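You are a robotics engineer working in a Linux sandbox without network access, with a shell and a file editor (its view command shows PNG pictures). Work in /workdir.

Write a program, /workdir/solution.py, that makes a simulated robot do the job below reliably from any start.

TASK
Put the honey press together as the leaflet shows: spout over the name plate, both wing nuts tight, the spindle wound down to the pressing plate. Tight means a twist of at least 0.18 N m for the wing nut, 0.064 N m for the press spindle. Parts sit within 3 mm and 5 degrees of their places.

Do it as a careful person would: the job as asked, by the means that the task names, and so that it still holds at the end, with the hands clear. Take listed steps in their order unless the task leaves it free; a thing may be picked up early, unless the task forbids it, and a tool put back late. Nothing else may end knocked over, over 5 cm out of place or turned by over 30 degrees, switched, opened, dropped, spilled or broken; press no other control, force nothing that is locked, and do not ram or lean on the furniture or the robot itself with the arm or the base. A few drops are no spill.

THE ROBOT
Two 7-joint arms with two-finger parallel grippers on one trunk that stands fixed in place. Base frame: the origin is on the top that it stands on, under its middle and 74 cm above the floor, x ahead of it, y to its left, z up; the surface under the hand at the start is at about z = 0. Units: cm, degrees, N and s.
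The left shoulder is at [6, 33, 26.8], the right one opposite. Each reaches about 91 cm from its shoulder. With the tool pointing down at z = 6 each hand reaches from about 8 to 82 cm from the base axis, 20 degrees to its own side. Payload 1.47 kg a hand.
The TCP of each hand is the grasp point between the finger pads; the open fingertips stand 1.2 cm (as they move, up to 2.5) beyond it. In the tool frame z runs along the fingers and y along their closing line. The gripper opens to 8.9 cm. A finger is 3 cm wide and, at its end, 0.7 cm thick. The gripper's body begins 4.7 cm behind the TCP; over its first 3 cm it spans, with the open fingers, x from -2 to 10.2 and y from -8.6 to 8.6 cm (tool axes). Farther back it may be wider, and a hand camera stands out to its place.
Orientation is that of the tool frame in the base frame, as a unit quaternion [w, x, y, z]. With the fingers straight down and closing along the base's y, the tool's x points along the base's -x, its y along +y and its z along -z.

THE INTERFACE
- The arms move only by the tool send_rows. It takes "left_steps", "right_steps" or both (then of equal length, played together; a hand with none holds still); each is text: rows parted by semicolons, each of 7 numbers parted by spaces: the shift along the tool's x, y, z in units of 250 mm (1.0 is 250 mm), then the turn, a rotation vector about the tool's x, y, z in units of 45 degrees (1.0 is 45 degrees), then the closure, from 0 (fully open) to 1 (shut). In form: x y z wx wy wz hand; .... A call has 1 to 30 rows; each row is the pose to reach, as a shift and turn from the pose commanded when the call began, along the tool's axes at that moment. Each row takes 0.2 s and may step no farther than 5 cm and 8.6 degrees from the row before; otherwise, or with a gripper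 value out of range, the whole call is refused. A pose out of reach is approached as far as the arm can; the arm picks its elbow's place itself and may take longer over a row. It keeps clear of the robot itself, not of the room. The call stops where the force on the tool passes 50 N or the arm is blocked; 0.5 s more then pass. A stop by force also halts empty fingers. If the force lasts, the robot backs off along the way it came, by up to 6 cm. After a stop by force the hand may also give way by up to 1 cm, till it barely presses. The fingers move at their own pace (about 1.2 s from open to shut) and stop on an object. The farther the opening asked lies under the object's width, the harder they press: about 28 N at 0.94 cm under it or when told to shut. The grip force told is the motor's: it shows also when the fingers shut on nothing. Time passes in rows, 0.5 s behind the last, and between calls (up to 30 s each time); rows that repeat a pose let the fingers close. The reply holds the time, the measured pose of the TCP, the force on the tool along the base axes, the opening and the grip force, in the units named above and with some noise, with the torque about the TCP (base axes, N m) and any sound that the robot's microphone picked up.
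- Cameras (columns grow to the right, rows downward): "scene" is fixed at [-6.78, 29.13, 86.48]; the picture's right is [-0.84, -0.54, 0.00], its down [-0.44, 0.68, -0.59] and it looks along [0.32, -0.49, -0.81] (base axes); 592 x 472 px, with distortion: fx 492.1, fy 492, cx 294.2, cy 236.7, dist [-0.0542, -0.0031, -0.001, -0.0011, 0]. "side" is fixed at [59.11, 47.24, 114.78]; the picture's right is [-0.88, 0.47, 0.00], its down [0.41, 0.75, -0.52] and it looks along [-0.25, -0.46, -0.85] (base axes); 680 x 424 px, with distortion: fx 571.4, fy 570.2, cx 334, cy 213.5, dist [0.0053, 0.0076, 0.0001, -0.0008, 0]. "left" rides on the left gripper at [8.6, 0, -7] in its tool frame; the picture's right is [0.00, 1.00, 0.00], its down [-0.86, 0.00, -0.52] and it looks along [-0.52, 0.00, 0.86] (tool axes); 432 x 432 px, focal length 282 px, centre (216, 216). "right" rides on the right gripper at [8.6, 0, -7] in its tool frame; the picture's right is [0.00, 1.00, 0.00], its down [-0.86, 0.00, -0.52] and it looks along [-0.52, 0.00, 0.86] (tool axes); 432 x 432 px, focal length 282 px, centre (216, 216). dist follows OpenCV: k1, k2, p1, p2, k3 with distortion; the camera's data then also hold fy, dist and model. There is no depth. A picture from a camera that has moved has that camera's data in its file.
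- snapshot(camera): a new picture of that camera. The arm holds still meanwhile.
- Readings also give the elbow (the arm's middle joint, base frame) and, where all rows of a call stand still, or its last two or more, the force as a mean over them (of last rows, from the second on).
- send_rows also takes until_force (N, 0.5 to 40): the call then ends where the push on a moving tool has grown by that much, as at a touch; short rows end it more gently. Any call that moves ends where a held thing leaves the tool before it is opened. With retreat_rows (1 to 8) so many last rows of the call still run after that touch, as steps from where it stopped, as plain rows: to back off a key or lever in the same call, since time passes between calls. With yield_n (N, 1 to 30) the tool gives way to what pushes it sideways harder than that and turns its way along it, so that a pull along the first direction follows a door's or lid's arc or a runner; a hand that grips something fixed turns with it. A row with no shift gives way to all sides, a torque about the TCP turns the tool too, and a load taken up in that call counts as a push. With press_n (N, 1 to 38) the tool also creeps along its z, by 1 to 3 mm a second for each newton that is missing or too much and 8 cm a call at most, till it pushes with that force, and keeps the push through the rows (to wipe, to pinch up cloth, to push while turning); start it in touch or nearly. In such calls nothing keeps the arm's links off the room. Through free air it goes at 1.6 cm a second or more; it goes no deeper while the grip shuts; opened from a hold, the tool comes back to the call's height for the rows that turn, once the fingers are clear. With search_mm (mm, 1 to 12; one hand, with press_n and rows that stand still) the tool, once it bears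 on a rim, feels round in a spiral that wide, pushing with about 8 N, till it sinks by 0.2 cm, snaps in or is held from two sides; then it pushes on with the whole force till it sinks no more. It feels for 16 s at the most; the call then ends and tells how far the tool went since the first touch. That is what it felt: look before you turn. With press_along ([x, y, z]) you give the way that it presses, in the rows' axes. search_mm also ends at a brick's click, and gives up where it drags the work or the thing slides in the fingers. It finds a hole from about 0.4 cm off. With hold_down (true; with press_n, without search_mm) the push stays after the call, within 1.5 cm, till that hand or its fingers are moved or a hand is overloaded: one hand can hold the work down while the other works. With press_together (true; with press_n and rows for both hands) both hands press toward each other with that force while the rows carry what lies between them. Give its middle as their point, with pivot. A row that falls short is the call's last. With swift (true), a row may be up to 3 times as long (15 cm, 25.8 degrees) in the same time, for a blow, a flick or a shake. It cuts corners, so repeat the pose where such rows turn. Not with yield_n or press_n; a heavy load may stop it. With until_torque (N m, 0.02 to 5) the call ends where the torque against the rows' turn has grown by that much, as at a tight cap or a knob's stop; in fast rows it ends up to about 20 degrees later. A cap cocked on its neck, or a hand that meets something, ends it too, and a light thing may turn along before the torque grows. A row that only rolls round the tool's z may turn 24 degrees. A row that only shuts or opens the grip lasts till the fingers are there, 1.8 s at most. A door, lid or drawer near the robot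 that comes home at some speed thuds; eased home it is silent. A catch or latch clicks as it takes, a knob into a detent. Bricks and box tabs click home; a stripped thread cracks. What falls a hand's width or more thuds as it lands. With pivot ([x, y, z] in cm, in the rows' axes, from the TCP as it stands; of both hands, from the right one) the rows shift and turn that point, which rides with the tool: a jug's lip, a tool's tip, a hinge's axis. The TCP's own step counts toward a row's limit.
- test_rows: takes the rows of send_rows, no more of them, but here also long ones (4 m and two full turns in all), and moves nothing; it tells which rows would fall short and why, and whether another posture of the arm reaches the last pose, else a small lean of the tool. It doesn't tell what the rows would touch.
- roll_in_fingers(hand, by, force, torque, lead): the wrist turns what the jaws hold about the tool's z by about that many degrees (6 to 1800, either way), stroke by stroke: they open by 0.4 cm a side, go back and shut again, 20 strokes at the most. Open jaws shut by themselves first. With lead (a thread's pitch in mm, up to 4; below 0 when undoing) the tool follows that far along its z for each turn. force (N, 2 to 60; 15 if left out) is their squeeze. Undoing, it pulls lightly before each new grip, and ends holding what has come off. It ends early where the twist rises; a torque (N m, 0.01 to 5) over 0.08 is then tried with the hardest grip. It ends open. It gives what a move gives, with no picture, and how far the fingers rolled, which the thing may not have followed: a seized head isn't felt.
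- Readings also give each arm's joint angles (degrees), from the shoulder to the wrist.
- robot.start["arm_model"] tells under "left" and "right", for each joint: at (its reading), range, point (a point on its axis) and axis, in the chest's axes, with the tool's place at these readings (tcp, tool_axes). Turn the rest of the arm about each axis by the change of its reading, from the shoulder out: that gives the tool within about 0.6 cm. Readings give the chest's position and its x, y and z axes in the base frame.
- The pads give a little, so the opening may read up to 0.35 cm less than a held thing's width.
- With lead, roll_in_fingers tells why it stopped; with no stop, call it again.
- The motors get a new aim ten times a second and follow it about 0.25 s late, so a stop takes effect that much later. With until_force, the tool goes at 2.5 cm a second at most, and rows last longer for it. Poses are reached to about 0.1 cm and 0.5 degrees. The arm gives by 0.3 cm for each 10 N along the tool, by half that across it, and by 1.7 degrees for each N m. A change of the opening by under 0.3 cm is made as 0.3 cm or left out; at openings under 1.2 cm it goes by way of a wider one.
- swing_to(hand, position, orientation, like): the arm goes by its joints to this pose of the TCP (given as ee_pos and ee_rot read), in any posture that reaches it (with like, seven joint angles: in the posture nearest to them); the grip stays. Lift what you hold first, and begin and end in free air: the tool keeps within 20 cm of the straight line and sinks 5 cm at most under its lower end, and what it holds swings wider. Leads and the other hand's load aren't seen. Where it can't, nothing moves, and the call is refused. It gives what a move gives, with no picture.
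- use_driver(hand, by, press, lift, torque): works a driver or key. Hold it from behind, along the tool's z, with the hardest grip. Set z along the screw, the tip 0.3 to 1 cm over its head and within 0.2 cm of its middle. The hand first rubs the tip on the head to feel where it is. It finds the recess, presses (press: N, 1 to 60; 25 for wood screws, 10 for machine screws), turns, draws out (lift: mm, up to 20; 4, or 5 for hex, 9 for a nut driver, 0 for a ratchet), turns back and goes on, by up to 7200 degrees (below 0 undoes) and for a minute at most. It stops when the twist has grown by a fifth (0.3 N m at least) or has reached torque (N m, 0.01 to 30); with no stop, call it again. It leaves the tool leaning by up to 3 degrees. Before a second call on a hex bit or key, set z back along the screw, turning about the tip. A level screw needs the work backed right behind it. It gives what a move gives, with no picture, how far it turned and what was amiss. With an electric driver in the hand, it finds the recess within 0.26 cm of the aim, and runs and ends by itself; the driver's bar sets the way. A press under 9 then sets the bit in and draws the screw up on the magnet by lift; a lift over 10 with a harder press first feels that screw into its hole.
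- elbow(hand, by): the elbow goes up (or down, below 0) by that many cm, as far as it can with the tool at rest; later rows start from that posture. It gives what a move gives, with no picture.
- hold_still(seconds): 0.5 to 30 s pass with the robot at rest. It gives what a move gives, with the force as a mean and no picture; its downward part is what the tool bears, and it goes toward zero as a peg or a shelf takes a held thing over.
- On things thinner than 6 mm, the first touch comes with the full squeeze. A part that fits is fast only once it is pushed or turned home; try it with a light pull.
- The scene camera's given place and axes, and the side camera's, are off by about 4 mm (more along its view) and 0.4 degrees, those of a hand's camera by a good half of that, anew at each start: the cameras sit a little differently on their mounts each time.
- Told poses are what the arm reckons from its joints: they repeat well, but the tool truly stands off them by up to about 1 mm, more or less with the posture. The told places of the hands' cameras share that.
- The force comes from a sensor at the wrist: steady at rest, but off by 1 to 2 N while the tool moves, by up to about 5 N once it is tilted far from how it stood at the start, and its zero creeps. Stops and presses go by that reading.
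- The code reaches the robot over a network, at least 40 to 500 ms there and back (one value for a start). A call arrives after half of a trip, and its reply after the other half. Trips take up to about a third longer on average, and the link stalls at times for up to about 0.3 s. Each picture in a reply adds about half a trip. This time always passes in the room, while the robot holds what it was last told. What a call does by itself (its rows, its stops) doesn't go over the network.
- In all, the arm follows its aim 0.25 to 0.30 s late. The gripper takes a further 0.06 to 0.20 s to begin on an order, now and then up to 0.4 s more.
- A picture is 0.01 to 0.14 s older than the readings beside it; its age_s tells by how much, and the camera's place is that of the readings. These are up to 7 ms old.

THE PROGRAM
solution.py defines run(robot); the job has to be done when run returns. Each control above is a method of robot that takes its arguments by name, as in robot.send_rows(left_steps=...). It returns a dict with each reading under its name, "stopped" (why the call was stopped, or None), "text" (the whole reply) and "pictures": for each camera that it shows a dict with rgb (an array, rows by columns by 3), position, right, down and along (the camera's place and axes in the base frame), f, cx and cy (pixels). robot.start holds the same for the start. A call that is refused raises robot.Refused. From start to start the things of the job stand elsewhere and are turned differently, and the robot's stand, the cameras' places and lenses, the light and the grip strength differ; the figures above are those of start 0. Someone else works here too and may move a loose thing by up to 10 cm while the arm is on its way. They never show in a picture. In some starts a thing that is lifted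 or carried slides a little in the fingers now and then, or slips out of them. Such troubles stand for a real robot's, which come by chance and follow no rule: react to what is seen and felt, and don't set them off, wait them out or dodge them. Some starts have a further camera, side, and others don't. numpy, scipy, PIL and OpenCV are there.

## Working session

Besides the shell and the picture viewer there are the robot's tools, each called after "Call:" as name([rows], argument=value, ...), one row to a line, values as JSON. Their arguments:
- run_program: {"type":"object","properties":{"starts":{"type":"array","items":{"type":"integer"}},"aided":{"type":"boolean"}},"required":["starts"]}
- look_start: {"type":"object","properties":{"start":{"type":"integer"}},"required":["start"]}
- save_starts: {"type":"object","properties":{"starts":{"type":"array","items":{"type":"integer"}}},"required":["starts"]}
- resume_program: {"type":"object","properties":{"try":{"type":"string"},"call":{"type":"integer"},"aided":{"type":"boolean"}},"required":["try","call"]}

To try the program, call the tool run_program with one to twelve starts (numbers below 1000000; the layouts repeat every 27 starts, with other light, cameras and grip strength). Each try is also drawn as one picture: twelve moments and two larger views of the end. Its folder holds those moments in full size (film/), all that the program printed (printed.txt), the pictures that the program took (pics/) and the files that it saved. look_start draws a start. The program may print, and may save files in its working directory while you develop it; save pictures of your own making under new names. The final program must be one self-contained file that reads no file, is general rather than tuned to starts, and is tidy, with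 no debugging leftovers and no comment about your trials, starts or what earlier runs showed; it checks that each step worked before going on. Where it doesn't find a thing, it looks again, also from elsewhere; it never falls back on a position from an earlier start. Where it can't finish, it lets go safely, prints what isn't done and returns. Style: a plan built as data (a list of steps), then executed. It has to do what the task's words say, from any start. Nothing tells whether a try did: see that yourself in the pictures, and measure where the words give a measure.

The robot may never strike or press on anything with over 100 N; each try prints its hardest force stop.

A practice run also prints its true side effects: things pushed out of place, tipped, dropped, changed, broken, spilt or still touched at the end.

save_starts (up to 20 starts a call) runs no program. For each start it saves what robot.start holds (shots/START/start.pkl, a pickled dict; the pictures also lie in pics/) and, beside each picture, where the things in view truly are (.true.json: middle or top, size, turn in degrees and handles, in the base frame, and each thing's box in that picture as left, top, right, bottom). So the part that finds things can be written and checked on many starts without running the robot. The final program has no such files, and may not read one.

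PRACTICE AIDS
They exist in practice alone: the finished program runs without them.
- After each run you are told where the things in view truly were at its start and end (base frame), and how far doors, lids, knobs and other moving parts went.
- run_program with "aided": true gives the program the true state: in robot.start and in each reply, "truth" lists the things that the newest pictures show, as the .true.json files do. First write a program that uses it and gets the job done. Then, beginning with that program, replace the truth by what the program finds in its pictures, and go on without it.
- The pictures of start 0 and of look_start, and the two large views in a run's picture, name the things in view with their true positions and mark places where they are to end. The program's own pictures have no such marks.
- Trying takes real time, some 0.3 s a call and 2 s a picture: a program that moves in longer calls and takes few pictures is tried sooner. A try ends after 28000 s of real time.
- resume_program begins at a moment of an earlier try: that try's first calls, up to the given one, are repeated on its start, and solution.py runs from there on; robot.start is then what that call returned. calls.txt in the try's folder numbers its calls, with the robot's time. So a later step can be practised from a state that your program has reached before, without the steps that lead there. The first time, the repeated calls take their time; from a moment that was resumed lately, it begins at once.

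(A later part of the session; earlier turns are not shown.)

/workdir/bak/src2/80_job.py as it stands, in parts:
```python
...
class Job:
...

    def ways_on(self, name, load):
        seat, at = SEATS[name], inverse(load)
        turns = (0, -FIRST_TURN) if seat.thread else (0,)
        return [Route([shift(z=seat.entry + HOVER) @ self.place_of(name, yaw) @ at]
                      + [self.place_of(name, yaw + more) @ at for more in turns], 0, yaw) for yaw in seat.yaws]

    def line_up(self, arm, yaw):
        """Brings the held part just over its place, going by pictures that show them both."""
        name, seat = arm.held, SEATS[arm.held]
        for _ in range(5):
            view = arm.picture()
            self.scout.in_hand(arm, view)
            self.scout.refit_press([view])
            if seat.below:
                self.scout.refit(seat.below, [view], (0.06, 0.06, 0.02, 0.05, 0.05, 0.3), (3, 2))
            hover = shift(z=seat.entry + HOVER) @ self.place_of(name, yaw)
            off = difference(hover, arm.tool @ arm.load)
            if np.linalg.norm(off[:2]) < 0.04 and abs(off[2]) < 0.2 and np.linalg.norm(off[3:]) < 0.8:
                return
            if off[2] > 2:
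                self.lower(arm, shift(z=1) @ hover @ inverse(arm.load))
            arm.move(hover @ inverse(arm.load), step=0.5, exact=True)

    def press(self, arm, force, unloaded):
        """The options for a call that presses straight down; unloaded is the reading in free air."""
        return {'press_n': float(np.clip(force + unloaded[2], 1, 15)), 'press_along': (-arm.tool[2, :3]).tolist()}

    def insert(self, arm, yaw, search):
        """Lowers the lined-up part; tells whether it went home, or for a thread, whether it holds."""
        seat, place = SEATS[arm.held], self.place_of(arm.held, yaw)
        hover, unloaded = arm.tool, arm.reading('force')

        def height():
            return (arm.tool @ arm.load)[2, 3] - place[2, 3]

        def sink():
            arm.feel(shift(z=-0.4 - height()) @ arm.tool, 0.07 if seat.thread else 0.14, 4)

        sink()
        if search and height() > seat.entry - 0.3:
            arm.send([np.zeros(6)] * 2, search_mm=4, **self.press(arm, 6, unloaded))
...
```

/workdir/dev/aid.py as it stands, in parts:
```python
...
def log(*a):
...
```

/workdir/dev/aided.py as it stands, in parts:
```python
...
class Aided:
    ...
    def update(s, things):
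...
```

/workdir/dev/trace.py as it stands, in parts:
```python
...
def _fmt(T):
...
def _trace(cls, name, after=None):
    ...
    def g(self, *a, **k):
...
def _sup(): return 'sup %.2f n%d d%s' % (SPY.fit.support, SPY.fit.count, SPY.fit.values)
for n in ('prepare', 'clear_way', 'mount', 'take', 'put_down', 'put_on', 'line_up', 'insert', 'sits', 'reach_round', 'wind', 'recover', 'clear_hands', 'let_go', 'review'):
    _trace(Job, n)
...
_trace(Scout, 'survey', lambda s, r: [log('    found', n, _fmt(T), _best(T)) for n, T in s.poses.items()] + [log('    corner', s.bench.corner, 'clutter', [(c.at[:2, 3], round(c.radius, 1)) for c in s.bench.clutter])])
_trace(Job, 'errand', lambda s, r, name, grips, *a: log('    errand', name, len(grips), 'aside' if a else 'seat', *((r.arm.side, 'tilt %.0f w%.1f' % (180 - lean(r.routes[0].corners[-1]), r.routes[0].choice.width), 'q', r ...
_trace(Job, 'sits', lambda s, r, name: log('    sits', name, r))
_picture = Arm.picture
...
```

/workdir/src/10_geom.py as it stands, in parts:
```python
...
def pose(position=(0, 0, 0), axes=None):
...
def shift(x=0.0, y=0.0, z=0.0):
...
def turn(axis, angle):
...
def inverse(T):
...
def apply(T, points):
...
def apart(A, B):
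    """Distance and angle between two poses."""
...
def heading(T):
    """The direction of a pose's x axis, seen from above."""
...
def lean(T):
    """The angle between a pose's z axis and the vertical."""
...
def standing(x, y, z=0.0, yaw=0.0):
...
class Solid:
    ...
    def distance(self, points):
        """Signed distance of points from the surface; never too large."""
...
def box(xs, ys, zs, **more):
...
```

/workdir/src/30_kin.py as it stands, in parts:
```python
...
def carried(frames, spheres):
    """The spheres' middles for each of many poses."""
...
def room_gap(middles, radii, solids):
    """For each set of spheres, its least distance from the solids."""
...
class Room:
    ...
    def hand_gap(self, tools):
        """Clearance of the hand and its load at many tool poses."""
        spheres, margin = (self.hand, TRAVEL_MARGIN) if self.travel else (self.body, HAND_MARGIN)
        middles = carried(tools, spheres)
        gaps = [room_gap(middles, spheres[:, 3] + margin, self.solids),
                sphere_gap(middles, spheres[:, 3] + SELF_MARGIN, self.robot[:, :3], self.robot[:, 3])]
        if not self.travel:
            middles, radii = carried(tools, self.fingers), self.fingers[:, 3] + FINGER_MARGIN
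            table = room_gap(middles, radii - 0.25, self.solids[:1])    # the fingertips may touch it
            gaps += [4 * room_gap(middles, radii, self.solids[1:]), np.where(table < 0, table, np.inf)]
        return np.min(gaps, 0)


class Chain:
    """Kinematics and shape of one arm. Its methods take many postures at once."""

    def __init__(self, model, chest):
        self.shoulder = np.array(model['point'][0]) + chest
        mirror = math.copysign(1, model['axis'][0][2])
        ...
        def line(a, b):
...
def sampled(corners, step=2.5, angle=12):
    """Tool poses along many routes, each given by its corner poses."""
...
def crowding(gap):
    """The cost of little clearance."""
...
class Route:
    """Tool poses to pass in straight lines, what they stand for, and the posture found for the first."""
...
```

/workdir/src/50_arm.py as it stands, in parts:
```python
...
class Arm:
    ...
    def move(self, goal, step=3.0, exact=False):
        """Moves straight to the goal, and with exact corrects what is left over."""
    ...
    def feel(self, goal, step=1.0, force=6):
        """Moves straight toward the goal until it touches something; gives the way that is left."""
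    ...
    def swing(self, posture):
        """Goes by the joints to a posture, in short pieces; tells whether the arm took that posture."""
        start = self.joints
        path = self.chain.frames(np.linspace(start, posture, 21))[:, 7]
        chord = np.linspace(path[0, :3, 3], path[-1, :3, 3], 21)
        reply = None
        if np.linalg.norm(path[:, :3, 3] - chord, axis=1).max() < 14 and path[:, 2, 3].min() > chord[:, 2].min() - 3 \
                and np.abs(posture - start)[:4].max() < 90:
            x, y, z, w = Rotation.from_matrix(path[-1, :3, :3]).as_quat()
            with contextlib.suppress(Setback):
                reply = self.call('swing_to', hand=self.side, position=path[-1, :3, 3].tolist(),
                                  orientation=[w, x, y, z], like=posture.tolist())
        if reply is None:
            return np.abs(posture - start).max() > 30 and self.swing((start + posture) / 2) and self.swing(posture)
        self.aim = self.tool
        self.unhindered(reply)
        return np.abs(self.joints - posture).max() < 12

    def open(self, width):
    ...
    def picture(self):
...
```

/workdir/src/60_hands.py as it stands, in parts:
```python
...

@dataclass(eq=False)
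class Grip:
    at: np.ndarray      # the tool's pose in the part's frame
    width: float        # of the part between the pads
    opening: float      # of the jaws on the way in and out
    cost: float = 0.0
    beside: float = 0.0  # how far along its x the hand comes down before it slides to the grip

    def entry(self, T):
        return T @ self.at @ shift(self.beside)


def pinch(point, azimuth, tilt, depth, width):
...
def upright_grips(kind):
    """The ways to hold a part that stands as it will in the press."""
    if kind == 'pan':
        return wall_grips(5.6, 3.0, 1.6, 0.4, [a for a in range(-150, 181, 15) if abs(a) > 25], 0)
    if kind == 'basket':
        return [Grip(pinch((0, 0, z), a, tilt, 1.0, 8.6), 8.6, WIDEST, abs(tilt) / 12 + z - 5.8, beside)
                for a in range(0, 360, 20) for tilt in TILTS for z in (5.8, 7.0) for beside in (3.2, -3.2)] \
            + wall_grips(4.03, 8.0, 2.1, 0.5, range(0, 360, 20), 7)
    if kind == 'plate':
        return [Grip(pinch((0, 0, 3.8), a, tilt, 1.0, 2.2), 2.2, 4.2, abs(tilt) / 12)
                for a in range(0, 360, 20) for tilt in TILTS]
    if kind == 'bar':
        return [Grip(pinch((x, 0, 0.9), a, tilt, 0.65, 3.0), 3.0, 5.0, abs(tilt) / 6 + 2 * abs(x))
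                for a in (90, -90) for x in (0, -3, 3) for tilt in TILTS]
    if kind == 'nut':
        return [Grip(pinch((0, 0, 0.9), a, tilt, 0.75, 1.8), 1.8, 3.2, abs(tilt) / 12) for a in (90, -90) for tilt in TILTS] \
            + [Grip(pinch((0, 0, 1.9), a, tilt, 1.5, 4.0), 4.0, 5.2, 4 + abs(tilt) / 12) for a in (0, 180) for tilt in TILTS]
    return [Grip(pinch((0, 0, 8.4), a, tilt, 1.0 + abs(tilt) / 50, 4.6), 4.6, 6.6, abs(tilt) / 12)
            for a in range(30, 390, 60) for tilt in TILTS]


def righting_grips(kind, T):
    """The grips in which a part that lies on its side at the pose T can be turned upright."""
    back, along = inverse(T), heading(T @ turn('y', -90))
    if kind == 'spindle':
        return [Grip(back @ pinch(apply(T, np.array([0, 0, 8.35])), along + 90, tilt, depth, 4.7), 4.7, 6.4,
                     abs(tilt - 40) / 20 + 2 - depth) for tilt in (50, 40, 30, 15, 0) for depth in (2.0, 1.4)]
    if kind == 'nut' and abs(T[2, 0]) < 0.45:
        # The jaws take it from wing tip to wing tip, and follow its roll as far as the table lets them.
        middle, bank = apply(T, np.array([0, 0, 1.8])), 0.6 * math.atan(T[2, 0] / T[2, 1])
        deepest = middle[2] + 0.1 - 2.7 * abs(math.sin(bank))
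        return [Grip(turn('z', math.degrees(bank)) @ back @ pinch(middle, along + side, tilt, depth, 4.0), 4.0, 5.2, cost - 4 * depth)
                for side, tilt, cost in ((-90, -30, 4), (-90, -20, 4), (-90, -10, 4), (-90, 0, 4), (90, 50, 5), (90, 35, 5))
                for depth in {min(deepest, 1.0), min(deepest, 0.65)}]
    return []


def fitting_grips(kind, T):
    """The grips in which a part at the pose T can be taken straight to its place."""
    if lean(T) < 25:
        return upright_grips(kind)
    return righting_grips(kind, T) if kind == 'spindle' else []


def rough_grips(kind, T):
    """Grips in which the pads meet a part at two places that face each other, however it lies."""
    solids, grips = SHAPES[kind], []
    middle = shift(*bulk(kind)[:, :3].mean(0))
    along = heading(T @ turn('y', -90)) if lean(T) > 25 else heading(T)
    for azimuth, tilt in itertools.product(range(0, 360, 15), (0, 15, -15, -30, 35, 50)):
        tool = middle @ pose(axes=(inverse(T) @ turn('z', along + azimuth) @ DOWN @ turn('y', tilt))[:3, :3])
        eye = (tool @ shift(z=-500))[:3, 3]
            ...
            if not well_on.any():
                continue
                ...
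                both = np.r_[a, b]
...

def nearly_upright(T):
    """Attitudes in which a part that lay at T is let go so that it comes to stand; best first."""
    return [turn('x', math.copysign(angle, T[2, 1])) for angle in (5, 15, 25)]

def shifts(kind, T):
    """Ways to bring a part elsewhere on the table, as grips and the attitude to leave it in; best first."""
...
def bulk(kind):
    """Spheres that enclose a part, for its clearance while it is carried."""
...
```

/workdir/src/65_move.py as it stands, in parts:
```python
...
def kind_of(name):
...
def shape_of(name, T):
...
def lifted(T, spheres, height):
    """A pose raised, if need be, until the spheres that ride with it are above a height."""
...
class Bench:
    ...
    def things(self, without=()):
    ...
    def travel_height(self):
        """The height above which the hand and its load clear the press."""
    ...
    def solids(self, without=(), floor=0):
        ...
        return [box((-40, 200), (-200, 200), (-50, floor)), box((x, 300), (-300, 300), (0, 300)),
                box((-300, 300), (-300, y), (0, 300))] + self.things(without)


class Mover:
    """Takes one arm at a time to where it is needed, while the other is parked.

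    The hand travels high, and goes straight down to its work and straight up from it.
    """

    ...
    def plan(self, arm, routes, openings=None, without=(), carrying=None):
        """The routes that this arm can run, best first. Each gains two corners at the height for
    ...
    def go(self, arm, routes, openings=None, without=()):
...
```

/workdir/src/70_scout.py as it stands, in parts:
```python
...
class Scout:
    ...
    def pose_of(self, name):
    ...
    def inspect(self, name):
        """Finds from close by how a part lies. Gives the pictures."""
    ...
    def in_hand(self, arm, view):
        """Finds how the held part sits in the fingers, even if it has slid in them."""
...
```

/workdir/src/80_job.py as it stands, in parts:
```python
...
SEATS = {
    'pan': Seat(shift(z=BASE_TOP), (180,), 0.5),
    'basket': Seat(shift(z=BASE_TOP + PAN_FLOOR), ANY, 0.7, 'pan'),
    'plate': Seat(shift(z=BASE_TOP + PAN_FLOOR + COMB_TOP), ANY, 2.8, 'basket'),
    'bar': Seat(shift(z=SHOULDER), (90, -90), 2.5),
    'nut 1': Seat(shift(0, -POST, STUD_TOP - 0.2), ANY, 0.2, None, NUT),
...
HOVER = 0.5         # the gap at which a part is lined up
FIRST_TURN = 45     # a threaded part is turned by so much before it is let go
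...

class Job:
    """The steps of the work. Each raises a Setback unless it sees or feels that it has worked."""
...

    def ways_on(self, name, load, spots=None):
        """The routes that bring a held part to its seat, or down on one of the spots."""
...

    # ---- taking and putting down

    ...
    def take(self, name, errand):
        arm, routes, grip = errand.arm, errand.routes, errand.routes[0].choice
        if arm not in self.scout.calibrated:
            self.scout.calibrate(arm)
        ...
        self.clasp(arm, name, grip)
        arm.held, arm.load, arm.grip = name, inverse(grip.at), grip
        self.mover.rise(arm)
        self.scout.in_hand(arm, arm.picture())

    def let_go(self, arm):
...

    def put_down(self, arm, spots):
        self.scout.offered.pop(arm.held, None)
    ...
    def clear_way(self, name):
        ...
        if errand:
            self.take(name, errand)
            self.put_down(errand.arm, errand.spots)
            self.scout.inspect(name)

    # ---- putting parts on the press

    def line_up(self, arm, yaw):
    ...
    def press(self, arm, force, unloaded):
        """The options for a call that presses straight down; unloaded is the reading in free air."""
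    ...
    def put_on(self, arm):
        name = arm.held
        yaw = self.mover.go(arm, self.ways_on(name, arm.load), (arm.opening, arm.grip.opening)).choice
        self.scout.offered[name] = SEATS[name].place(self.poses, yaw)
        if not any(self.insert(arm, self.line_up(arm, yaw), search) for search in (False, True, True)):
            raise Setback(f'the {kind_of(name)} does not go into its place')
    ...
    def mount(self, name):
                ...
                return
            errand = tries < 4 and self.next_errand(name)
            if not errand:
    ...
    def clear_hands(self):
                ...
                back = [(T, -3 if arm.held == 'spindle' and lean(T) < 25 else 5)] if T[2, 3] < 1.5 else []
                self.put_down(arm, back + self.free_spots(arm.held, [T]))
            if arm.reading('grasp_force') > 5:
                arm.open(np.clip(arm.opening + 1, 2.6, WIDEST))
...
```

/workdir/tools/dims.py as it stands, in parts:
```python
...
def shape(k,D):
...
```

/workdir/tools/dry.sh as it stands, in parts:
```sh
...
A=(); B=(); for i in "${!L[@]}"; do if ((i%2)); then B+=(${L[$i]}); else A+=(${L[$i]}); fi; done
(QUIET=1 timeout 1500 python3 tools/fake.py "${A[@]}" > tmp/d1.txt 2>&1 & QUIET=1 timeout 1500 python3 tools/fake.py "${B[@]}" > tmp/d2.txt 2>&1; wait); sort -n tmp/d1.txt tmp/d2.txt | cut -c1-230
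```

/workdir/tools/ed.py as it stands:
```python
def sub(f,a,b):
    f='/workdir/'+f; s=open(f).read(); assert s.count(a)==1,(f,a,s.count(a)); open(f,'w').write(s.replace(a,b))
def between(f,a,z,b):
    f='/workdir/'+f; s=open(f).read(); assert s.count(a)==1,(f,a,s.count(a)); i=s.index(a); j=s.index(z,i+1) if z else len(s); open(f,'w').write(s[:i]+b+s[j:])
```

```bash
cd /workdir && cat > tools/lg.sh <<'E'
#!/bin/bash
# condensed log: run, width, further lines to leave out
grep -v '^  #' /workdir/runs/$1/log.txt | grep -v "^>\|^!!!\|    found\|    corner\|    mount\|    press\|    below\|sits .* False${3:+\\|$3}" | sed 's/sups \[\([0-9.]*\)[^]]*\]/sup \1/; s/^    //; s/  */ /g; s/\[ /[/g; s/ \]/]/g' | cut -c1-${2:-150}
E
for s in 11 38 0; do echo == $s; tools/lg.sh 020_start$s 125 refit; done; python3 tools/slips.py 020
```

```text
== 11
inspected nut 1 [34.08 -40.08 1.04] h-116.2 l91.7 r-0 sup 0.60 n140 err[-0.01 -0.09 0.14] dh-0.2
errand nut 1 12 aside right tilt 0 w4.0 q [-60. -56. 39. 150. 32. 80. 165.]
in hand nut 1 [34.03 -40.07 21.13] h-116.3 l90.0 r0 sup 0.66 n105 d [-0.02 0.21 -0.01 1.32 0.47 -0.12] err[-0.06 0.01 0.03] d
inspected nut 1 [35.34 -38.07 0.93] h108.8 l89.8 r18 sup 0.62 n157 err[-0.02 -0.01 0.03] dh-0.2
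errand nut 1 6 aside right tilt 32 w4.0 q [-98. -35. 78. 117. 18. 101. -54.]
!! take: the fingers did not close on the nut
inspected nut 1 [33.86 -39.16 0.95] h122.6 l89.0 r18 sup 0.60 n154 err[-0.02 -0.06 0.05] dh-0.4
errand nut 1 6 aside right tilt 32 w4.0 q [-85. -30. 71. 123. 10. 95. -60.]
!! take: the fingers did not close on the nut
inspected nut 1 [33.53 -39.73 0.89] h104.9 l87.4 r17 sup 0.61 n139 err[-0.01 -0.04 -0.01] dh-0.1
errand nut 1 6 aside right tilt 51 w4.0 q [-114. -46. 93. 107. 14. 114. 123.]
in hand nut 1 [33.37 -39.79 21.3] h102.9 l91.3 r17 sup 0.58 n113 d [-0.03 0.14 0.17 -2.95 1.92 -0.72] err[-0.06 -0.04 -0.01] 
!! put_down: the right arm was stopped (right hand): the held thing left the tool
inspected nut 1 [21.11 -29.84 0.94] h-42.3 l90.5 r-17 sup 0.56 n135 err[-0.02 -0.05 0.04] dh-0.3
errand nut 1 6 aside none
errand nut 1 6 aside none
errand nut 1 257 aside right tilt 30 w1.2 q [-55. -53. 30. 149. 25. 111. 2.]
errand nut 1 6 aside right tilt 32 w4.0 q [-87. -42. 61. 130. 27. 107. 1.]
in hand nut 1 [21.04 -29.96 21.45] h-42.5 l90.3 r-19 sup 0.64 n53 d [0.02 0.1 0. -0.3 0.24 1.91] err[0.01 -0.07 0.05] dh-0.5
inspected nut 1 [29.29 -33.98 0.95] h47.8 l90.1 r-18 sup 0.63 n131 err[0.01 -0.01 0.05] dh-0.2
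errand nut 1 6 aside right tilt 23 w4.0 q [-76. -48. 53. 135. 27. 101. 3.]
in hand nut 1 [29.23 -33.98 21.35] h47.9 l90.6 r-19 sup 0.65 n109 d [0.01 0.17 0.01 -0.38 -1.34 1.67] err[0.06 -0. 0.05] dh-1
!! put_down: the right arm was stopped (right hand): the held thing left the tool
== 38
inspected nut 1 [34.12 -40.04 0.99] h-116.2 l91.1 r0 sup 0.59 n143 err[0.03 -0.06 0.09] dh-0.2
errand nut 1 12 aside right tilt 0 w4.0 q [-60. -56. 39. 150. 32. 80. 165.]
in hand nut 1 [34.1 -40.02 21.11] h-116.3 l89.9 r-0 sup 0.65 n104 d [-0.01 0.2 -0.01 1.34 -0.03 0.28] err[0.01 -0.04 0.01] dh
inspected nut 1 [35.2 -38.18 0.89] h109.2 l89.6 r18 sup 0.58 n154 err[0.04 -0.03 -0.01] dh0.2
errand nut 1 6 aside right tilt 36 w4.0 q [-104. -41. 82. 114. 19. 105. 121.]
!! take: the fingers did not close on the nut
inspected nut 1 [33.95 -38.95 0.91] h89.7 l89.1 r-17 sup 0.60 n154 err[0.05 0.05 0.01] dh-0.3
errand nut 1 6 aside right tilt 32 w4.0 q [-92. -45. 72. 123. 18. 97. -33.]
!! take: the fingers did not close on the nut
inspected nut 1 [33.33 -38.8 0.93] h106.9 l89.5 r-19 sup 0.60 n149 err[0.09 0.02 0.03] dh-0.1
errand nut 1 6 aside right tilt 23 w4.0 q [-66. -46. 56. 137. 15. 83. -42.]
in hand nut 1 [33.28 -38.87 21.39] h106.4 l89.8 r-19 sup 0.61 n113 d [-0.04 0.18 0.03 0.38 -0. 0.57] err[0.13 0.05 -0.01] dh-
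!! put_down: the right arm was stopped (right hand): the held thing left the tool
inspected nut 1 [21.85 -4.74 0.95] h-67.0 l90.0 r1 sup 0.61 n157 err[0.04 0.03 0.05] dh-0.0
errand nut 1 12 aside right tilt 1 w4.0 q [31. -36. 27. 145. 16. 69. -155.]
in hand nut 1 [21.82 -4.79 21.32] h-66.9 l90.6 r0 sup 0.65 n104 d [0.02 0.01 -0.07 -0.49 -0.81 1.27] err[0.01 -0.04 0.02] dh-
!! put_down: the right arm has no room
!! clear_hands: the right arm was stopped (right hand): the held thing left the tool
== 0
inspected nut 1 [38.46 -22.29 0.99] h-21.4 l89.1 r1 sup 0.53 n164 err[0.06 -0.01 0.09] dh-0.4
errand nut 1 12 aside right tilt 1 w4.0 q [-54. -54. 54. 140. 42. 81. 89.]
in hand nut 1 [38.54 -22.39 21.06] h-22.1 l90.5 r1 sup 0.63 n105 d [-0.01 0.16 0.02 -1.2 0.76 0.05] err[0.13 -0.01 0.06] dh-0
inspected nut 1 [45.13 -24.43 0.96] h-22.5 l90.3 r18 sup 0.58 n158 err[0.12 -0.15 0.06] dh-0.5
errand nut 1 6 aside right tilt 37 w4.0 q [-63. -50. 47. 149. 73. 78. -121.]
!! take: the fingers did not close on the nut
inspected nut 1 [45.61 -23.18 0.94] h-64.5 l90.6 r-18 sup 0.57 n155 err[0.02 -0.07 0.04] dh-0.5
errand nut 1 6 aside right tilt 32 w4.0 q [-54. -51. 47. 150. 69. 68. 115.]
in hand nut 1 [45.5 -23.31 21.35] h-64.6 l89.9 r-19 sup 0.65 n118 d [0.01 0.24 -0.01 0.79 -1.1 1.48] err[0.12 -0.09 0.05] dh-
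inspected nut 1 [45.07 -25.35 0.02] h-1.3 l0.4 sup 0.65 n159 err[0.07 -0.15 0.02] dh-0.3
errand nut 1 16 seat right tilt 0 w1.8 q [-74. -51. 66. 127. 46. 82. -26.]
in hand nut 1 [45.1 -25.37 20.43] h-1.5 l1.0 sup 0.58 n109 d [-0.04 -0.03 0.06 -0.8 -0.02 0.74] err[0.1 0.03 -0.07] dh-0.5
in hand nut 1 [33.08 -18.23 20.44] h90.0 l0.6 sup 0.63 n114 d [-0.02 -0.01 0.08 -0.31 0. 0.61] err[0.1 -0.03 -0.06] dh-1.0
in hand nut 1 [33.1 -18.24 16.5] h89.5 l0.2 sup 0.62 n116 d [-0.03 -0.01 0.07 -0.22 -0.22 0.7] err[0.1 0.06 -0.] dh-0.5
inspected nut 1 [33.06 -18.3 15.86] h45.3 l0.4 sup 0.62 n171 err[0.06 0. 0.06] dh-0.7
sits nut 1 True
inspected nut 2 [36.45 9.29 0.95] h-5.0 l89.7 r-1 sup 0.58 n151 err[0.05 -0.11 0.05] dh0.0
errand nut 2 12 aside none
inspected nut 2 [36.43 9.3 0.92] h-4.7 l89.6 r-1 sup 0.57 n157 err[0.03 -0.1 0.02] dh0.3
errand nut 2 12 aside none
errand nut 2 12 aside none
errand nut 2 434 aside right tilt 0 w3.8 q [-56. -41. 90. 104. 42. 80. 89.]
errand nut 2 12 aside right tilt 30 w4.0 q [-77. -31. 107. 101. 60. 84. 66.]
in hand nut 2 [36.48 9.25 22.01] h-5.1 l90.0 r-0 sup 0.62 n114 d [-0.02 0.08 -0. -0.19 0.21 -0.12] err[0.08 -0.05 -0.09] dh-0
inspected nut 2 [35.64 14.49 0.85] h40.3 l90.0 r-18 sup 0.56 n163 err[0.14 -0.06 -0.05] dh0.3
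errand nut 2 6 aside right tilt 23 w4.0 q [-83. -54. 94. 80. 69. 110. 72.]
in hand nut 2 [35.58 14.47 22.25] h38.9 l90.3 r-19 sup 0.6 n115 d [-0.02 0.1 0.02 -0.68 0.46 0.35] err[0.09 0.03 -0.05] dh-1.
REFUSED after #325 swing_to it found no way there; nothing moved {'hand': 'right', 'position': array([34.6, 18.3, 23.7]), 'or
inspected nut 2 [32.9 19.59 -0.] h44.0 l0.4 sup 0.64 n148 err[0.1 -0.01 -0.] dh0.0
errand nut 2 16 seat right tilt 0 w1.8 q [-72. -39. 115. 83. 36. 80. -2.]
in hand nut 2 [32.96 19.47 21.18] h44.5 l0.4 sup 0.57 n106 d [-0.04 0.02 0.11 0.94 -0.14 -0.94] err[0.16 -0.03 -0.12] dh0.5
in hand nut 2 [33.19 -2.64 21.34] h-30.0 l1.8 sup 0.57 n119 d [-0.02 0.02 0.11 0.51 -1.65 -0.83] err[0.1 -0.02 -0.06] dh0.0
in hand nut 2 [33.13 -2.67 16.52] h-30.4 l1.5 sup 0.55 n117 d [-0.04 0.01 0.11 0.04 -0.33 -0.72] err[0.15 0.06 0.02] dh-0.4
in hand nut 2 [33.1 -2.67 16.52] h-30.3 l0.6 sup 0.53 n113 d [-0.04 0. 0.1 -0.35 -0.83 -0.77] err[0.11 0.05 0.02] dh-0.3
inspected nut 2 [33.05 -2.69 15.83] h-76.1 l0.6 sup 0.54 n166 err[0.05 0.01 0.03] dh-1.1
sits nut 2 True
020_start0 nut21 [nut SLIP t1 c1 dz-0 #122] nut24 nut31 nut23 nut27 nut31
020_start11 nut26 nut5 [nut SLIP t10 c5 dz22 #260] nut22 [nut SLIP t9 c5 dz21 #365]
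020_start16 nut22 nut21 [nut SLIP t3 c2 dz14 #171] nut22 nut28 nut21 nut22 nut28
020_start2 nut22 nut23 nut25 nut22 nut22 nut23 nut26
020_start29 nut21 nut25 nut34 nut24 [nut SLIP t4 c2 dz20 #250] nut25 nut30
020_start38 nut26 nut5 [nut SLIP t8 c4 dz22 #258] [nut SLIP t11 c5 dz17 #326]
```

```bash
cd /workdir && cat > tmp/a.py <<'E'
import re,glob,numpy as np
for f in sorted(glob.glob('/workdir/runs/01[789]*/log.txt')+glob.glob('/workdir/runs/020*/log.txt')):
    prev=None; out=[]
    for l in open(f):
        m=re.match(r'  #(\d+) t(\d+) (\w+) (\w) .*?p\[(.*?)\].* w([\d.]+) g(\d+)',l)
        if not m: continue
        p=np.array(m[5].split(','),float); w=float(m[6]); g=int(m[7])
        if m[3]=='swing_to' and prev and prev[2]>15 and (3.7<prev[1]<4.1 or 1.1<prev[1]<1.9):
            out.append('%s#%s w%.1f %ds %s>%s'%('DROP' if 'left the' in l else '',m[1],prev[1],int(m[2])-prev[3],prev[0].round().astype(int).tolist(),p.round().astype(int).tolist()))
        prev=(p,w,g,int(m[2]))
    if out: print(f.split('/')[-2],' | '.join(out).replace(', ',','))
E
python3 tmp/a.py; grep -h REFUSED runs/020*/log.txt | cut -c1-420; grep -n 'did not close' -B4 runs/020_start{0,11,38}/log.txt | grep 'send_rows r  ' | cut -c1-200
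```

```text
017_start1 #598 w4.0 3s [32,8,23]>[27,-5,29] | #599 w4.0 2s [27,-5,29]>[31,-2,27]
017_start11 #855 w4.0 3s [20,-5,23]>[15,-7,17] | DROP#1126 w1.2 3s [22,10,25]>[28,8,24]
017_start8 #388 w4.0 4s [25,-34,23]>[37,-12,31] | #389 w4.0 2s [37,-12,31]>[28,17,23] | #424 w4.0 4s [28,16,24]>[33,-18,24] | #627 w4.0 4s [46,3,23]>[33,6,25] | #628 w4.0 3s [33,6,25]>[31,-2,27]
018_start11 #92 w4.0 4s [32,-39,23]>[39,-29,25] | #93 w4.0 3s [39,-29,25]>[37,-38,23]
019_start0 #192 w3.9 4s [30,20,23]>[38,-10,23] | #193 w3.9 1s [38,-10,23]>[34,-16,23]
019_start11 #94 w4.0 4s [32,-39,23]>[43,-26,27] | DROP#95 w4.0 3s [43,-26,27]>[37,-37,23] | DROP#160 w4.0 4s [20,-6,23]>[31,-31,24]
019_start6 #198 w3.9 5s [35,11,23]>[39,-12,24] | #199 w3.9 2s [39,-12,24]>[34,-17,23]
020_start0 #326 w4.0 5s [37,14,25]>[35,16,24] | #327 w4.0 2s [35,16,24]>[35,18,24]
020_start11 #92 w4.0 4s [32,-39,23]>[43,-26,27] | #93 w4.0 3s [43,-26,27]>[37,-37,23] | #259 w4.0 3s [36,-40,24]>[34,-33,27] | DROP#260 w4.0 3s [34,-33,27]>[32,-35,25] | #328 w1.2 3s [21,-31,24]>[30,-34,25] | #364 w4.0 2s [31,-35,24]>[37,-33,26] | DROP#365 w4.0 2s [37,-33,26]>[31,-35,24]
020_start2 #124 w4.0 3s [39,-30,24]>[35,-33,21] | #125 w4.0 2s [35,-33,21]>[41,-36,23] | #318 w4.0 5s [43,-31,25]>[42,-36,24]
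020_start29 #219 w4.0 3s [46,-31,23]>[43,-31,24] | #317 w4.0 5s [48,-32,25]>[42,-30,24]
020_start38 #95 w4.0 4s [32,-39,23]>[43,-26,27] | #96 w4.0 3s [43,-26,27]>[37,-37,23] | DROP#258 w4.0 3s [35,-38,24]>[33,-35,25] | DROP#326 w4.0 4s [20,-5,23]>[19,-4,20]
REFUSED after #325 swing_to it found no way there; nothing moved {'hand': 'right', 'position': array([34.6, 18.3, 23.7]), 'orientation': array([-0.4,  0.3,  0.9,  0.1]), 'like': array([ -88.5,  -55.7,   99.7,   84.5,   90.2,  115.6, -122.7])} [-82.7, -53.8, 94.2, 80.9, 68.6, 109.3, 72.4]
runs/020_start0/log.txt-131-  #119 t193 send_rows r  p[43.91, -26.17, 5.95] F[-1.5, 0.1, 1.3] T[-0.1, -0.14, -0.14] w5.25 g0    
runs/020_start0/log.txt-133-  #121 t197 send_rows r  p[43.86, -26.58, 3.5] F[-2.4, -4.1, 8.6] T[-0.06, 0.01, -0.05] w3.40 g19    
runs/020_start11/log.txt-135-  #123 t185 send_rows r  p[37.29, -37.9, 6.06] F[-0.1, 0.3, 0.0] T[-0.03, 0.0, 0.01] w5.15 g0    
runs/020_start11/log.txt-137-  #125 t188 send_rows r  p[37.22, -37.92, 3.26] F[0.0, 0.6, 2.3] T[-0.08, 0.05, 0.04] w1.24 g13  STOP stopped in row 1 (right hand): the held thing left the tool; the comm
runs/020_start11/log.txt-212-  #187 t282 send_rows r  p[35.67, -38.49, 6.04] F[-0.2, 0.2, -0.3] T[-0.05, -0.01, 0.01] w5.20 g0    
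runs/020_start11/log.txt-214-  #189 t285 send_rows r  p[35.87, -38.48, 3.36] F[0.9, 2.7, 10.4] T[-0.11, -0.1, 0.05] w2.55 g27    
runs/020_start38/log.txt-136-  #124 t199 send_rows r  p[37.26, -37.95, 6.01] F[2.5, -1.1, -0.8] T[0.12, 0.37, -0.1] w5.17 g0    
runs/020_start38/log.txt-138-  #126 t202 send_rows r  p[37.27, -37.97, 3.12] F[2.4, -0.7, -0.4] T[0.08, 0.33, -0.06] w0.00 g19  STOP stopped in row 1 (right hand): the held thing left the tool; the co
runs/020_start38/log.txt-214-  #189 t300 send_rows r  p[35.81, -38.51, 5.96] F[1.9, -0.6, -0.7] T[0.05, 0.3, -0.07] w5.21 g0    
runs/020_start38/log.txt-216-  #191 t304 send_rows r  p[35.87, -38.68, 3.35] F[3.6, -1.4, 4.5] T[0.15, 0.31, -0.1] w2.56 g27    
```

```bash
cd /workdir && python3 - <<'E'
exec(open('/workdir/tools/ed.py').read())
between('src/80_job.py','@dataclass\nclass Errand','class Job','''@dataclass
class Errand:
    """An arm's routes to a grip on a part. With stages, the part passes these poses to another
    place on the table; without, it goes to its seat."""
    arm: Arm
    grip: Grip
    routes: list
    cost: float
    stages: tuple = ()


''')
between('src/80_job.py','    def ways_on','    # ---- taking and','''    def ways_on(self, name, load):
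        """The routes that bring a held part down to its seat."""
        seat = SEATS[name]
        place = seat.place(self.poses, 0)
        stages = [(seat.entry + HOVER, 0), (0, 0)] + [(0, -FIRST_TURN), (11, -FIRST_TURN)] * bool(seat.thread)
        return [Route([place @ standing(0, 0, z, yaw + more) @ inverse(load) for z, more in stages], 0, yaw) for yaw in seat.yaws]

    def picks(self, arm, name, grips, goals):
        """The arm's routes to those of the grips that leave the hand room at one of the goals; best first."""
        T, found = self.scout.pose_of(name), []
        rise = lifted(T, bulk(kind_of(name)), self.bench.travel_height()) @ inverse(T)
        for opening in sorted({grip.opening for grip in grips}):
            group = sorted((grip for grip in grips if grip.opening == opening), key=lambda grip: grip.cost)
            openings = opening, min(grip.width for grip in group)
            gaps = self.mover.room(arm, [opening]).route_gap(
                [[shift(z=4) @ grip.entry(T), grip.entry(T), T @ grip.at] for grip in group], 1)
            room, routes, taken = self.mover.room(arm, openings, [name]), [], set()
            for k in np.argsort([grip.cost for grip in group] + crowding(gaps)):
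                grip = group[k]
                if gaps[k] >= 0 and grip.at[:3, :3].tobytes() not in taken:
                    gap = room.hand_gap(np.array(goals) @ grip.at).max()
                    if gap >= 0:
                        taken.add(grip.at[:3, :3].tobytes())
                        routes.append(Route([rise @ grip.entry(T), grip.entry(T), T @ grip.at, rise @ T @ grip.at],
                                            grip.cost + crowding(gap), grip))
            found += self.mover.plan(arm, routes, openings, [name])
        return sorted(found, key=lambda route: route.cost)

    def errand(self, name, grips, goals, complete):
        """The best errand with one of the grips, if any. complete(arm, picks) plans on from one grip's picks."""
        for arm in self.mover.arms if goals else ():
            picks, found = self.picks(arm, name, grips, goals), []
            for grip in list(dict.fromkeys(pick.choice for pick in picks))[:8]:
                own = [pick for pick in picks if pick.choice is grip]
                if all(own[0].cost + 1.5 < errand.cost for errand in found):
                    found += filter(None, [complete(arm, grip, own)])
            if found:
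                return min(found, key=lambda errand: errand.cost)
        return None

    def errand_to_seat(self, name, grips):
        def complete(arm, grip, picks):
            load = inverse(grip.at)
            puts = self.mover.plan(arm, self.ways_on(name, load), (grip.opening, grip.width), [name], (name, load, picks[0].posture))
            return puts and Errand(arm, grip, picks, picks[0].cost + puts[0].cost)

        return self.errand(name, grips, [SEATS[name].place(self.poses, yaw) for yaw in SEATS[name].yaws], complete)

    def errand_to_spot(self, name, grips, spots):
        """The part is lifted no higher than it needs to be, and carried in a straight line."""
        T, carries = self.poses[name], []
        for lift in (2.5, 6, 12, 20):
            ways = [(shift(z=lift) @ T, shift(z=lift + max(0, T[2, 3] - goal[2, 3])) @ goal, goal) for goal, _ in spots]
            gaps = self.bench.part_gap(name, sampled([way[:2] for way in ways], 2, 30), table=True).min(1)
            carries += [(way, cost + lift / 3) for way, (_, cost), gap in zip(ways, spots, gaps) if gap > 0.5]

        def complete(arm, grip, picks):
            room = self.mover.room(arm, (grip.opening, grip.width), [name])
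            gaps = room.hand_gap(np.array([way for way, _ in carries]).reshape(-1, 4, 4) @ grip.at).reshape(-1, 3).min(1)
            costs = [cost + grip.cost for _, cost in carries] + crowding(gaps)
            routes = [Route([*picks[0].corners[2:5], *(np.array(way) @ grip.at), shift(z=16) @ way[-1] @ grip.at], cost + grip.cost, way)
                      for way, cost in (carries[k] for k in np.argsort(costs) if gaps[k] >= 0)]
            routes = self.mover.plan(arm, routes[:60] + routes[60::len(routes) // 100 + 1], (grip.opening, grip.width), [name])
            return routes and Errand(arm, grip, [route for route in routes if route.choice is routes[0].choice],
                                     routes[0].cost, routes[0].choice)

        return self.errand(name, grips, [goal for goal, _ in spots] if carries else [], complete)

    def free_spots(self, name, attitudes):
        """Poses on the table for a part, with costs: better if they are near, in the open and of an earlier attitude."""
        T, steps = self.poses[name], np.arange(-42, 43, 3)
        here = apply(T, bulk(kind_of(name))[:, :3]).mean(0)
        places = np.array([(here[0] + x, here[1] + y, 1.0) for x in steps for y in steps if 15 < here[0] + x < 53 and here[1] + y < 26])
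        room = np.min([solid.distance(places) for solid in self.bench.solids([name])[1:] + self.scout.robot], 0)
        costs = np.linalg.norm(places - here, axis=1) / 6 + np.maximum(10 - room, 0) * 0.6 \\
            + np.maximum(self.bench.corner[1] + 18 - places[:, 1], 0) / 5
        best, spots = [], []
        for k in np.argsort(costs):
            if len(best) < 9 and all(math.dist(places[k], places[j]) > 4 + len(best) / 2 for j in best):
                best.append(k)
        for rank, attitude in enumerate(attitudes):
            attitude = turn('z', heading(T) - heading(attitude)) @ pose(axes=attitude[:3, :3])
            corners = np.concatenate([solid.corners for solid in shape_of(name, attitude)])
            attitude = shift(*-corners.mean(0)[:2], -corners[:, 2].min()) @ attitude
            spots += [(standing(*places[k, :2], 0, yaw) @ attitude, costs[k] + 0.3 * rank + abs(yaw) / 90)
                      for k in best for yaw in range(-120, 121, 30)]
        gaps = self.bench.part_gap(name, np.array([goal for goal, _ in spots]))
        return [spot for spot, gap in zip(spots, gaps) if gap > 1]

    def awkwardness(self, name, T):
        """The cost of taking a part again that is left lying at T, with the press built up."""
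        grips = righting_grips(kind_of(name), T) if lean(T) > 45 else []
        if not grips:
            return 0
        room = self.mover.room(self.mover.arms[0], [grips[0].opening], [name])
        room.solids.append(box((-6, 6), (-10, 10), (0, 18), at=self.poses['frame']))
        gaps = room.route_gap([[shift(z=16) @ T @ grip.at, T @ grip.at] for grip in grips], 4)
        return min([8] + [grip.cost + crowding(gap) for grip, gap in zip(grips, gaps) if gap >= 0])

    @contextlib.contextmanager
    def built_up(self, name, T):
        """Supposes for a while that a part is at T and that the large parts before it are on the press."""
        now = dict(self.poses)
        for part in itertools.takewhile(lambda part: part != name and not SEATS[part].thread, SEATS):
            self.poses[part] = SEATS[part].place(self.poses, SEATS[part].yaws[0])
        self.poses[name] = T
        try:
            yield
        finally:
            self.poses.update(now)

    def errand_onward(self, name):
        """An errand that brings a part to its seat or, if it must stand for that, sets it upright."""
        kind, T = kind_of(name), self.poses[name]
        if lean(T) < 25:
            return self.errand_to_seat(name, upright_grips(kind))
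        if kind == 'spindle':
            return self.errand_to_seat(name, righting_grips(kind, T))
        return self.errand_to_spot(name, righting_grips(kind, T), self.free_spots(name, nearly_upright(T)))

    def errand_aside(self, name):
        """An errand that brings a part out into the open, where there is room to go on with it."""
        kind, T = kind_of(name), self.poses[name]
        for grips, attitude in shifts(kind, T):
            spots = [(goal, cost + self.awkwardness(name, goal)) for goal, cost in self.free_spots(name, [attitude])
                     if apart(T, goal)[0] > 2 or apart(T, goal)[1] > 20]
            for _ in range(8):
                errand = self.errand_to_spot(name, grips, spots)
                if not errand:
                    break
                tried = errand.stages[-1]
                with self.built_up(name, tried):
                    if lean(tried) > 25 and not righting_grips(kind, tried) or self.errand_onward(name):
                        return errand
                spots = [(goal, cost + 3 * (apart(tried, goal)[0] < 8) * (1 + 2 * (apart(tried, goal)[1] < 50))) for goal, cost in spots]
        return None

    def next_errand(self, name):
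        return self.errand_onward(name) or self.errand_aside(name)

''')
sub('src/80_job.py',"""        arm, routes, grip = errand.arm, errand.routes, errand.routes[0].choice
""","""        arm, grip, routes = errand.arm, errand.grip, errand.routes
""")
sub('src/80_job.py',"""        arm.held, arm.load, arm.grip = name, inverse(grip.at), grip
        self.mover.rise(arm)
        self.scout.in_hand(arm, arm.picture())
""","""        arm.held, arm.load, arm.grip = name, inverse(grip.at), grip
        self.scout.offered.pop(name, None)
""")
between('src/80_job.py','    def put_down','    # ---- putting parts on','''    def set_down(self, arm, goal):
        """Lowers the held part to its pose on the table, by feel, and lets it go."""
        goal = goal @ inverse(arm.load)
        if arm.feel(shift(z=1) @ goal) < 0.3:
            arm.feel(shift(z=-0.5) @ goal, 0.1, 3)
        self.let_go(arm)

    def run_errand(self, name, errand):
        self.take(name, errand)
        if not errand.stages:
            return self.put_on(errand.arm)
        for stage in errand.stages[:-1]:
            errand.arm.move(stage @ errand.grip.at, step=2)
        self.set_down(errand.arm, errand.stages[-1])

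    def clear_way(self, name):
        """Moves a small part aside now if the built-up press would leave no room to take it."""
        self.scout.inspect(name)
        with self.built_up(name, self.poses[name]):
            later = self.next_errand(name)
        errand = None if later else self.errand_aside(name)
        if errand:
            self.run_errand(name, errand)
            self.scout.inspect(name)

''')
sub('src/80_job.py',"""        name = arm.held
        yaw = self.mover.go(""","""        name = arm.held
        self.mover.rise(arm)
        self.scout.in_hand(arm, arm.picture())
        yaw = self.mover.go(""")
sub('src/80_job.py',"""            self.take(name, errand)
            if errand.spots:
                self.put_down(errand.arm, errand.spots)
            else:
                self.put_on(errand.arm)
""","""            self.run_errand(name, errand)
""")
sub('src/80_job.py',"tries < 4 and","tries < 5 and")
sub('src/80_job.py',"""                self.put_down(arm, back + self.free_spots(arm.held, [T]))
""","""                routes = [Route([goal @ inverse(arm.load)], cost, goal) for goal, cost in back + self.free_spots(arm.held, [T])]
                self.scout.offered.pop(arm.held, None)
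                self.set_down(arm, self.mover.go(arm, routes, (arm.opening, arm.grip.opening)).choice)
""")
sub('src/30_kin.py',"""        return np.min(gaps, 0)


class Chain:""","""        return np.min(gaps, 0)

    def route_gap(self, corners, step):
        \"\"\"The hand's least clearance along each of many routes, given by their corner poses.\"\"\"
        return self.hand_gap(sampled(corners, step).reshape(-1, 4, 4)).reshape(len(corners), -1).min(1)


class Chain:""")
sub('src/65_move.py',"""box((-300, 300), (-300, y), (0, 300))] + self.things(without)
""","""box((-300, 300), (-300, y), (0, 300))] + self.things(without)

    def part_gap(self, name, poses, table=False):
        \"\"\"How far a part stays from all else, in each of an array of poses.\"\"\"
        spheres = bulk(kind_of(name))
        gaps = room_gap(carried(poses.reshape(-1, 4, 4), spheres), spheres[:, 3], self.solids([name])[not table:])
        return gaps.reshape(poses.shape[:-2])
""")
between('src/60_hands.py','def fitting_grips','def rough_grips','')
sub('src/60_hands.py',"for angle in (5, 15, 25)]","for angle in (10, 20, 30)]")
sub('src/60_hands.py',"""4.0, 5.2, cost - 4 * depth)
                for side, tilt, cost in ((-90, -30, 4), (-90, -20, 4), (-90, -10, 4), (-90, 0, 4), (90, 50, 5), (90, 35, 5))
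                for depth in {min(deepest, 1.0), min(deepest, 0.65)}]""","""4.0, 5.2,
                     abs(tilt) / 30 / depth + 4 * (min(deepest, 1.0) - depth))
                for side, tilt in ((-90, 0), (-90, -10), (-90, -20), (-90, -30), (90, 0), (90, 35), (90, 50))
                for depth in {min(deepest, 1.0), min(deepest, 0.65)} if abs(tilt) < 25 or depth > 0.62]""")
sub('src/50_arm.py',"np.abs(posture - start)[:4].max() < 90:","np.all(np.abs(posture - start) < [90, 90, 90, 90, 150, 150, 150]):")
# tools
between('tools/fake.py','def put_down','def dry','''def set_down(s,arm,goal):
    arm.move(goal@inverse(arm.load)); n=arm.held; T0=s.poses[n]; s.let_go(arm); T=s.poses[n]; arm.robot.out.append('>%.0f/%.0fcm/up%.0f'%(lean(T),apart(T0,T)[0],s.lift))
    if lean(T)<35: s.poses[n]=standing(*T[:2,3],0,heading(T))
    elif n[:3]=='nut' and abs(T[2,0])<.1: s.poses[n]=T@turn('z',18.5)
Job.set_down=set_down
_re=Job.run_errand
def run_errand(s,name,e):
    s.lift=e.stages[0][2,3]-s.poses[name][2,3] if e.stages else 0; _re(s,name,e)
Job.run_errand=run_errand
''')
sub('dev/trace.py',"'put_down', ","'set_down', 'run_errand', ")
between('dev/trace.py',"_trace(Job, 'errand'","_trace(Job, 'sits'","""def _errand(s, r, name, grips, *a):
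    log('    errand', name, len(grips), 'spot' if a else 'seat', *((r.arm.side, 'tilt %.0f w%.1f' % (180 - lean(s.poses[name] @ r.grip.at), r.grip.width), 'q', r.routes[0].posture.round(),
        *(('lift %.0f to' % (r.stages[0][2, 3] - s.poses[name][2, 3]), _fmt(r.stages[-1])) if r.stages else ())) if r else ('none',)))
_trace(Job, 'errand_to_seat', _errand); _trace(Job, 'errand_to_spot', _errand)
""")
E
sed -i 's/complete(arm, picks) plans on/complete(arm, grip, picks) plans on/' src/80_job.py; tools/build.sh; timeout 570 tools/dry.sh 0 2 6 11 4 5
```

```text
2029 solution.py
```

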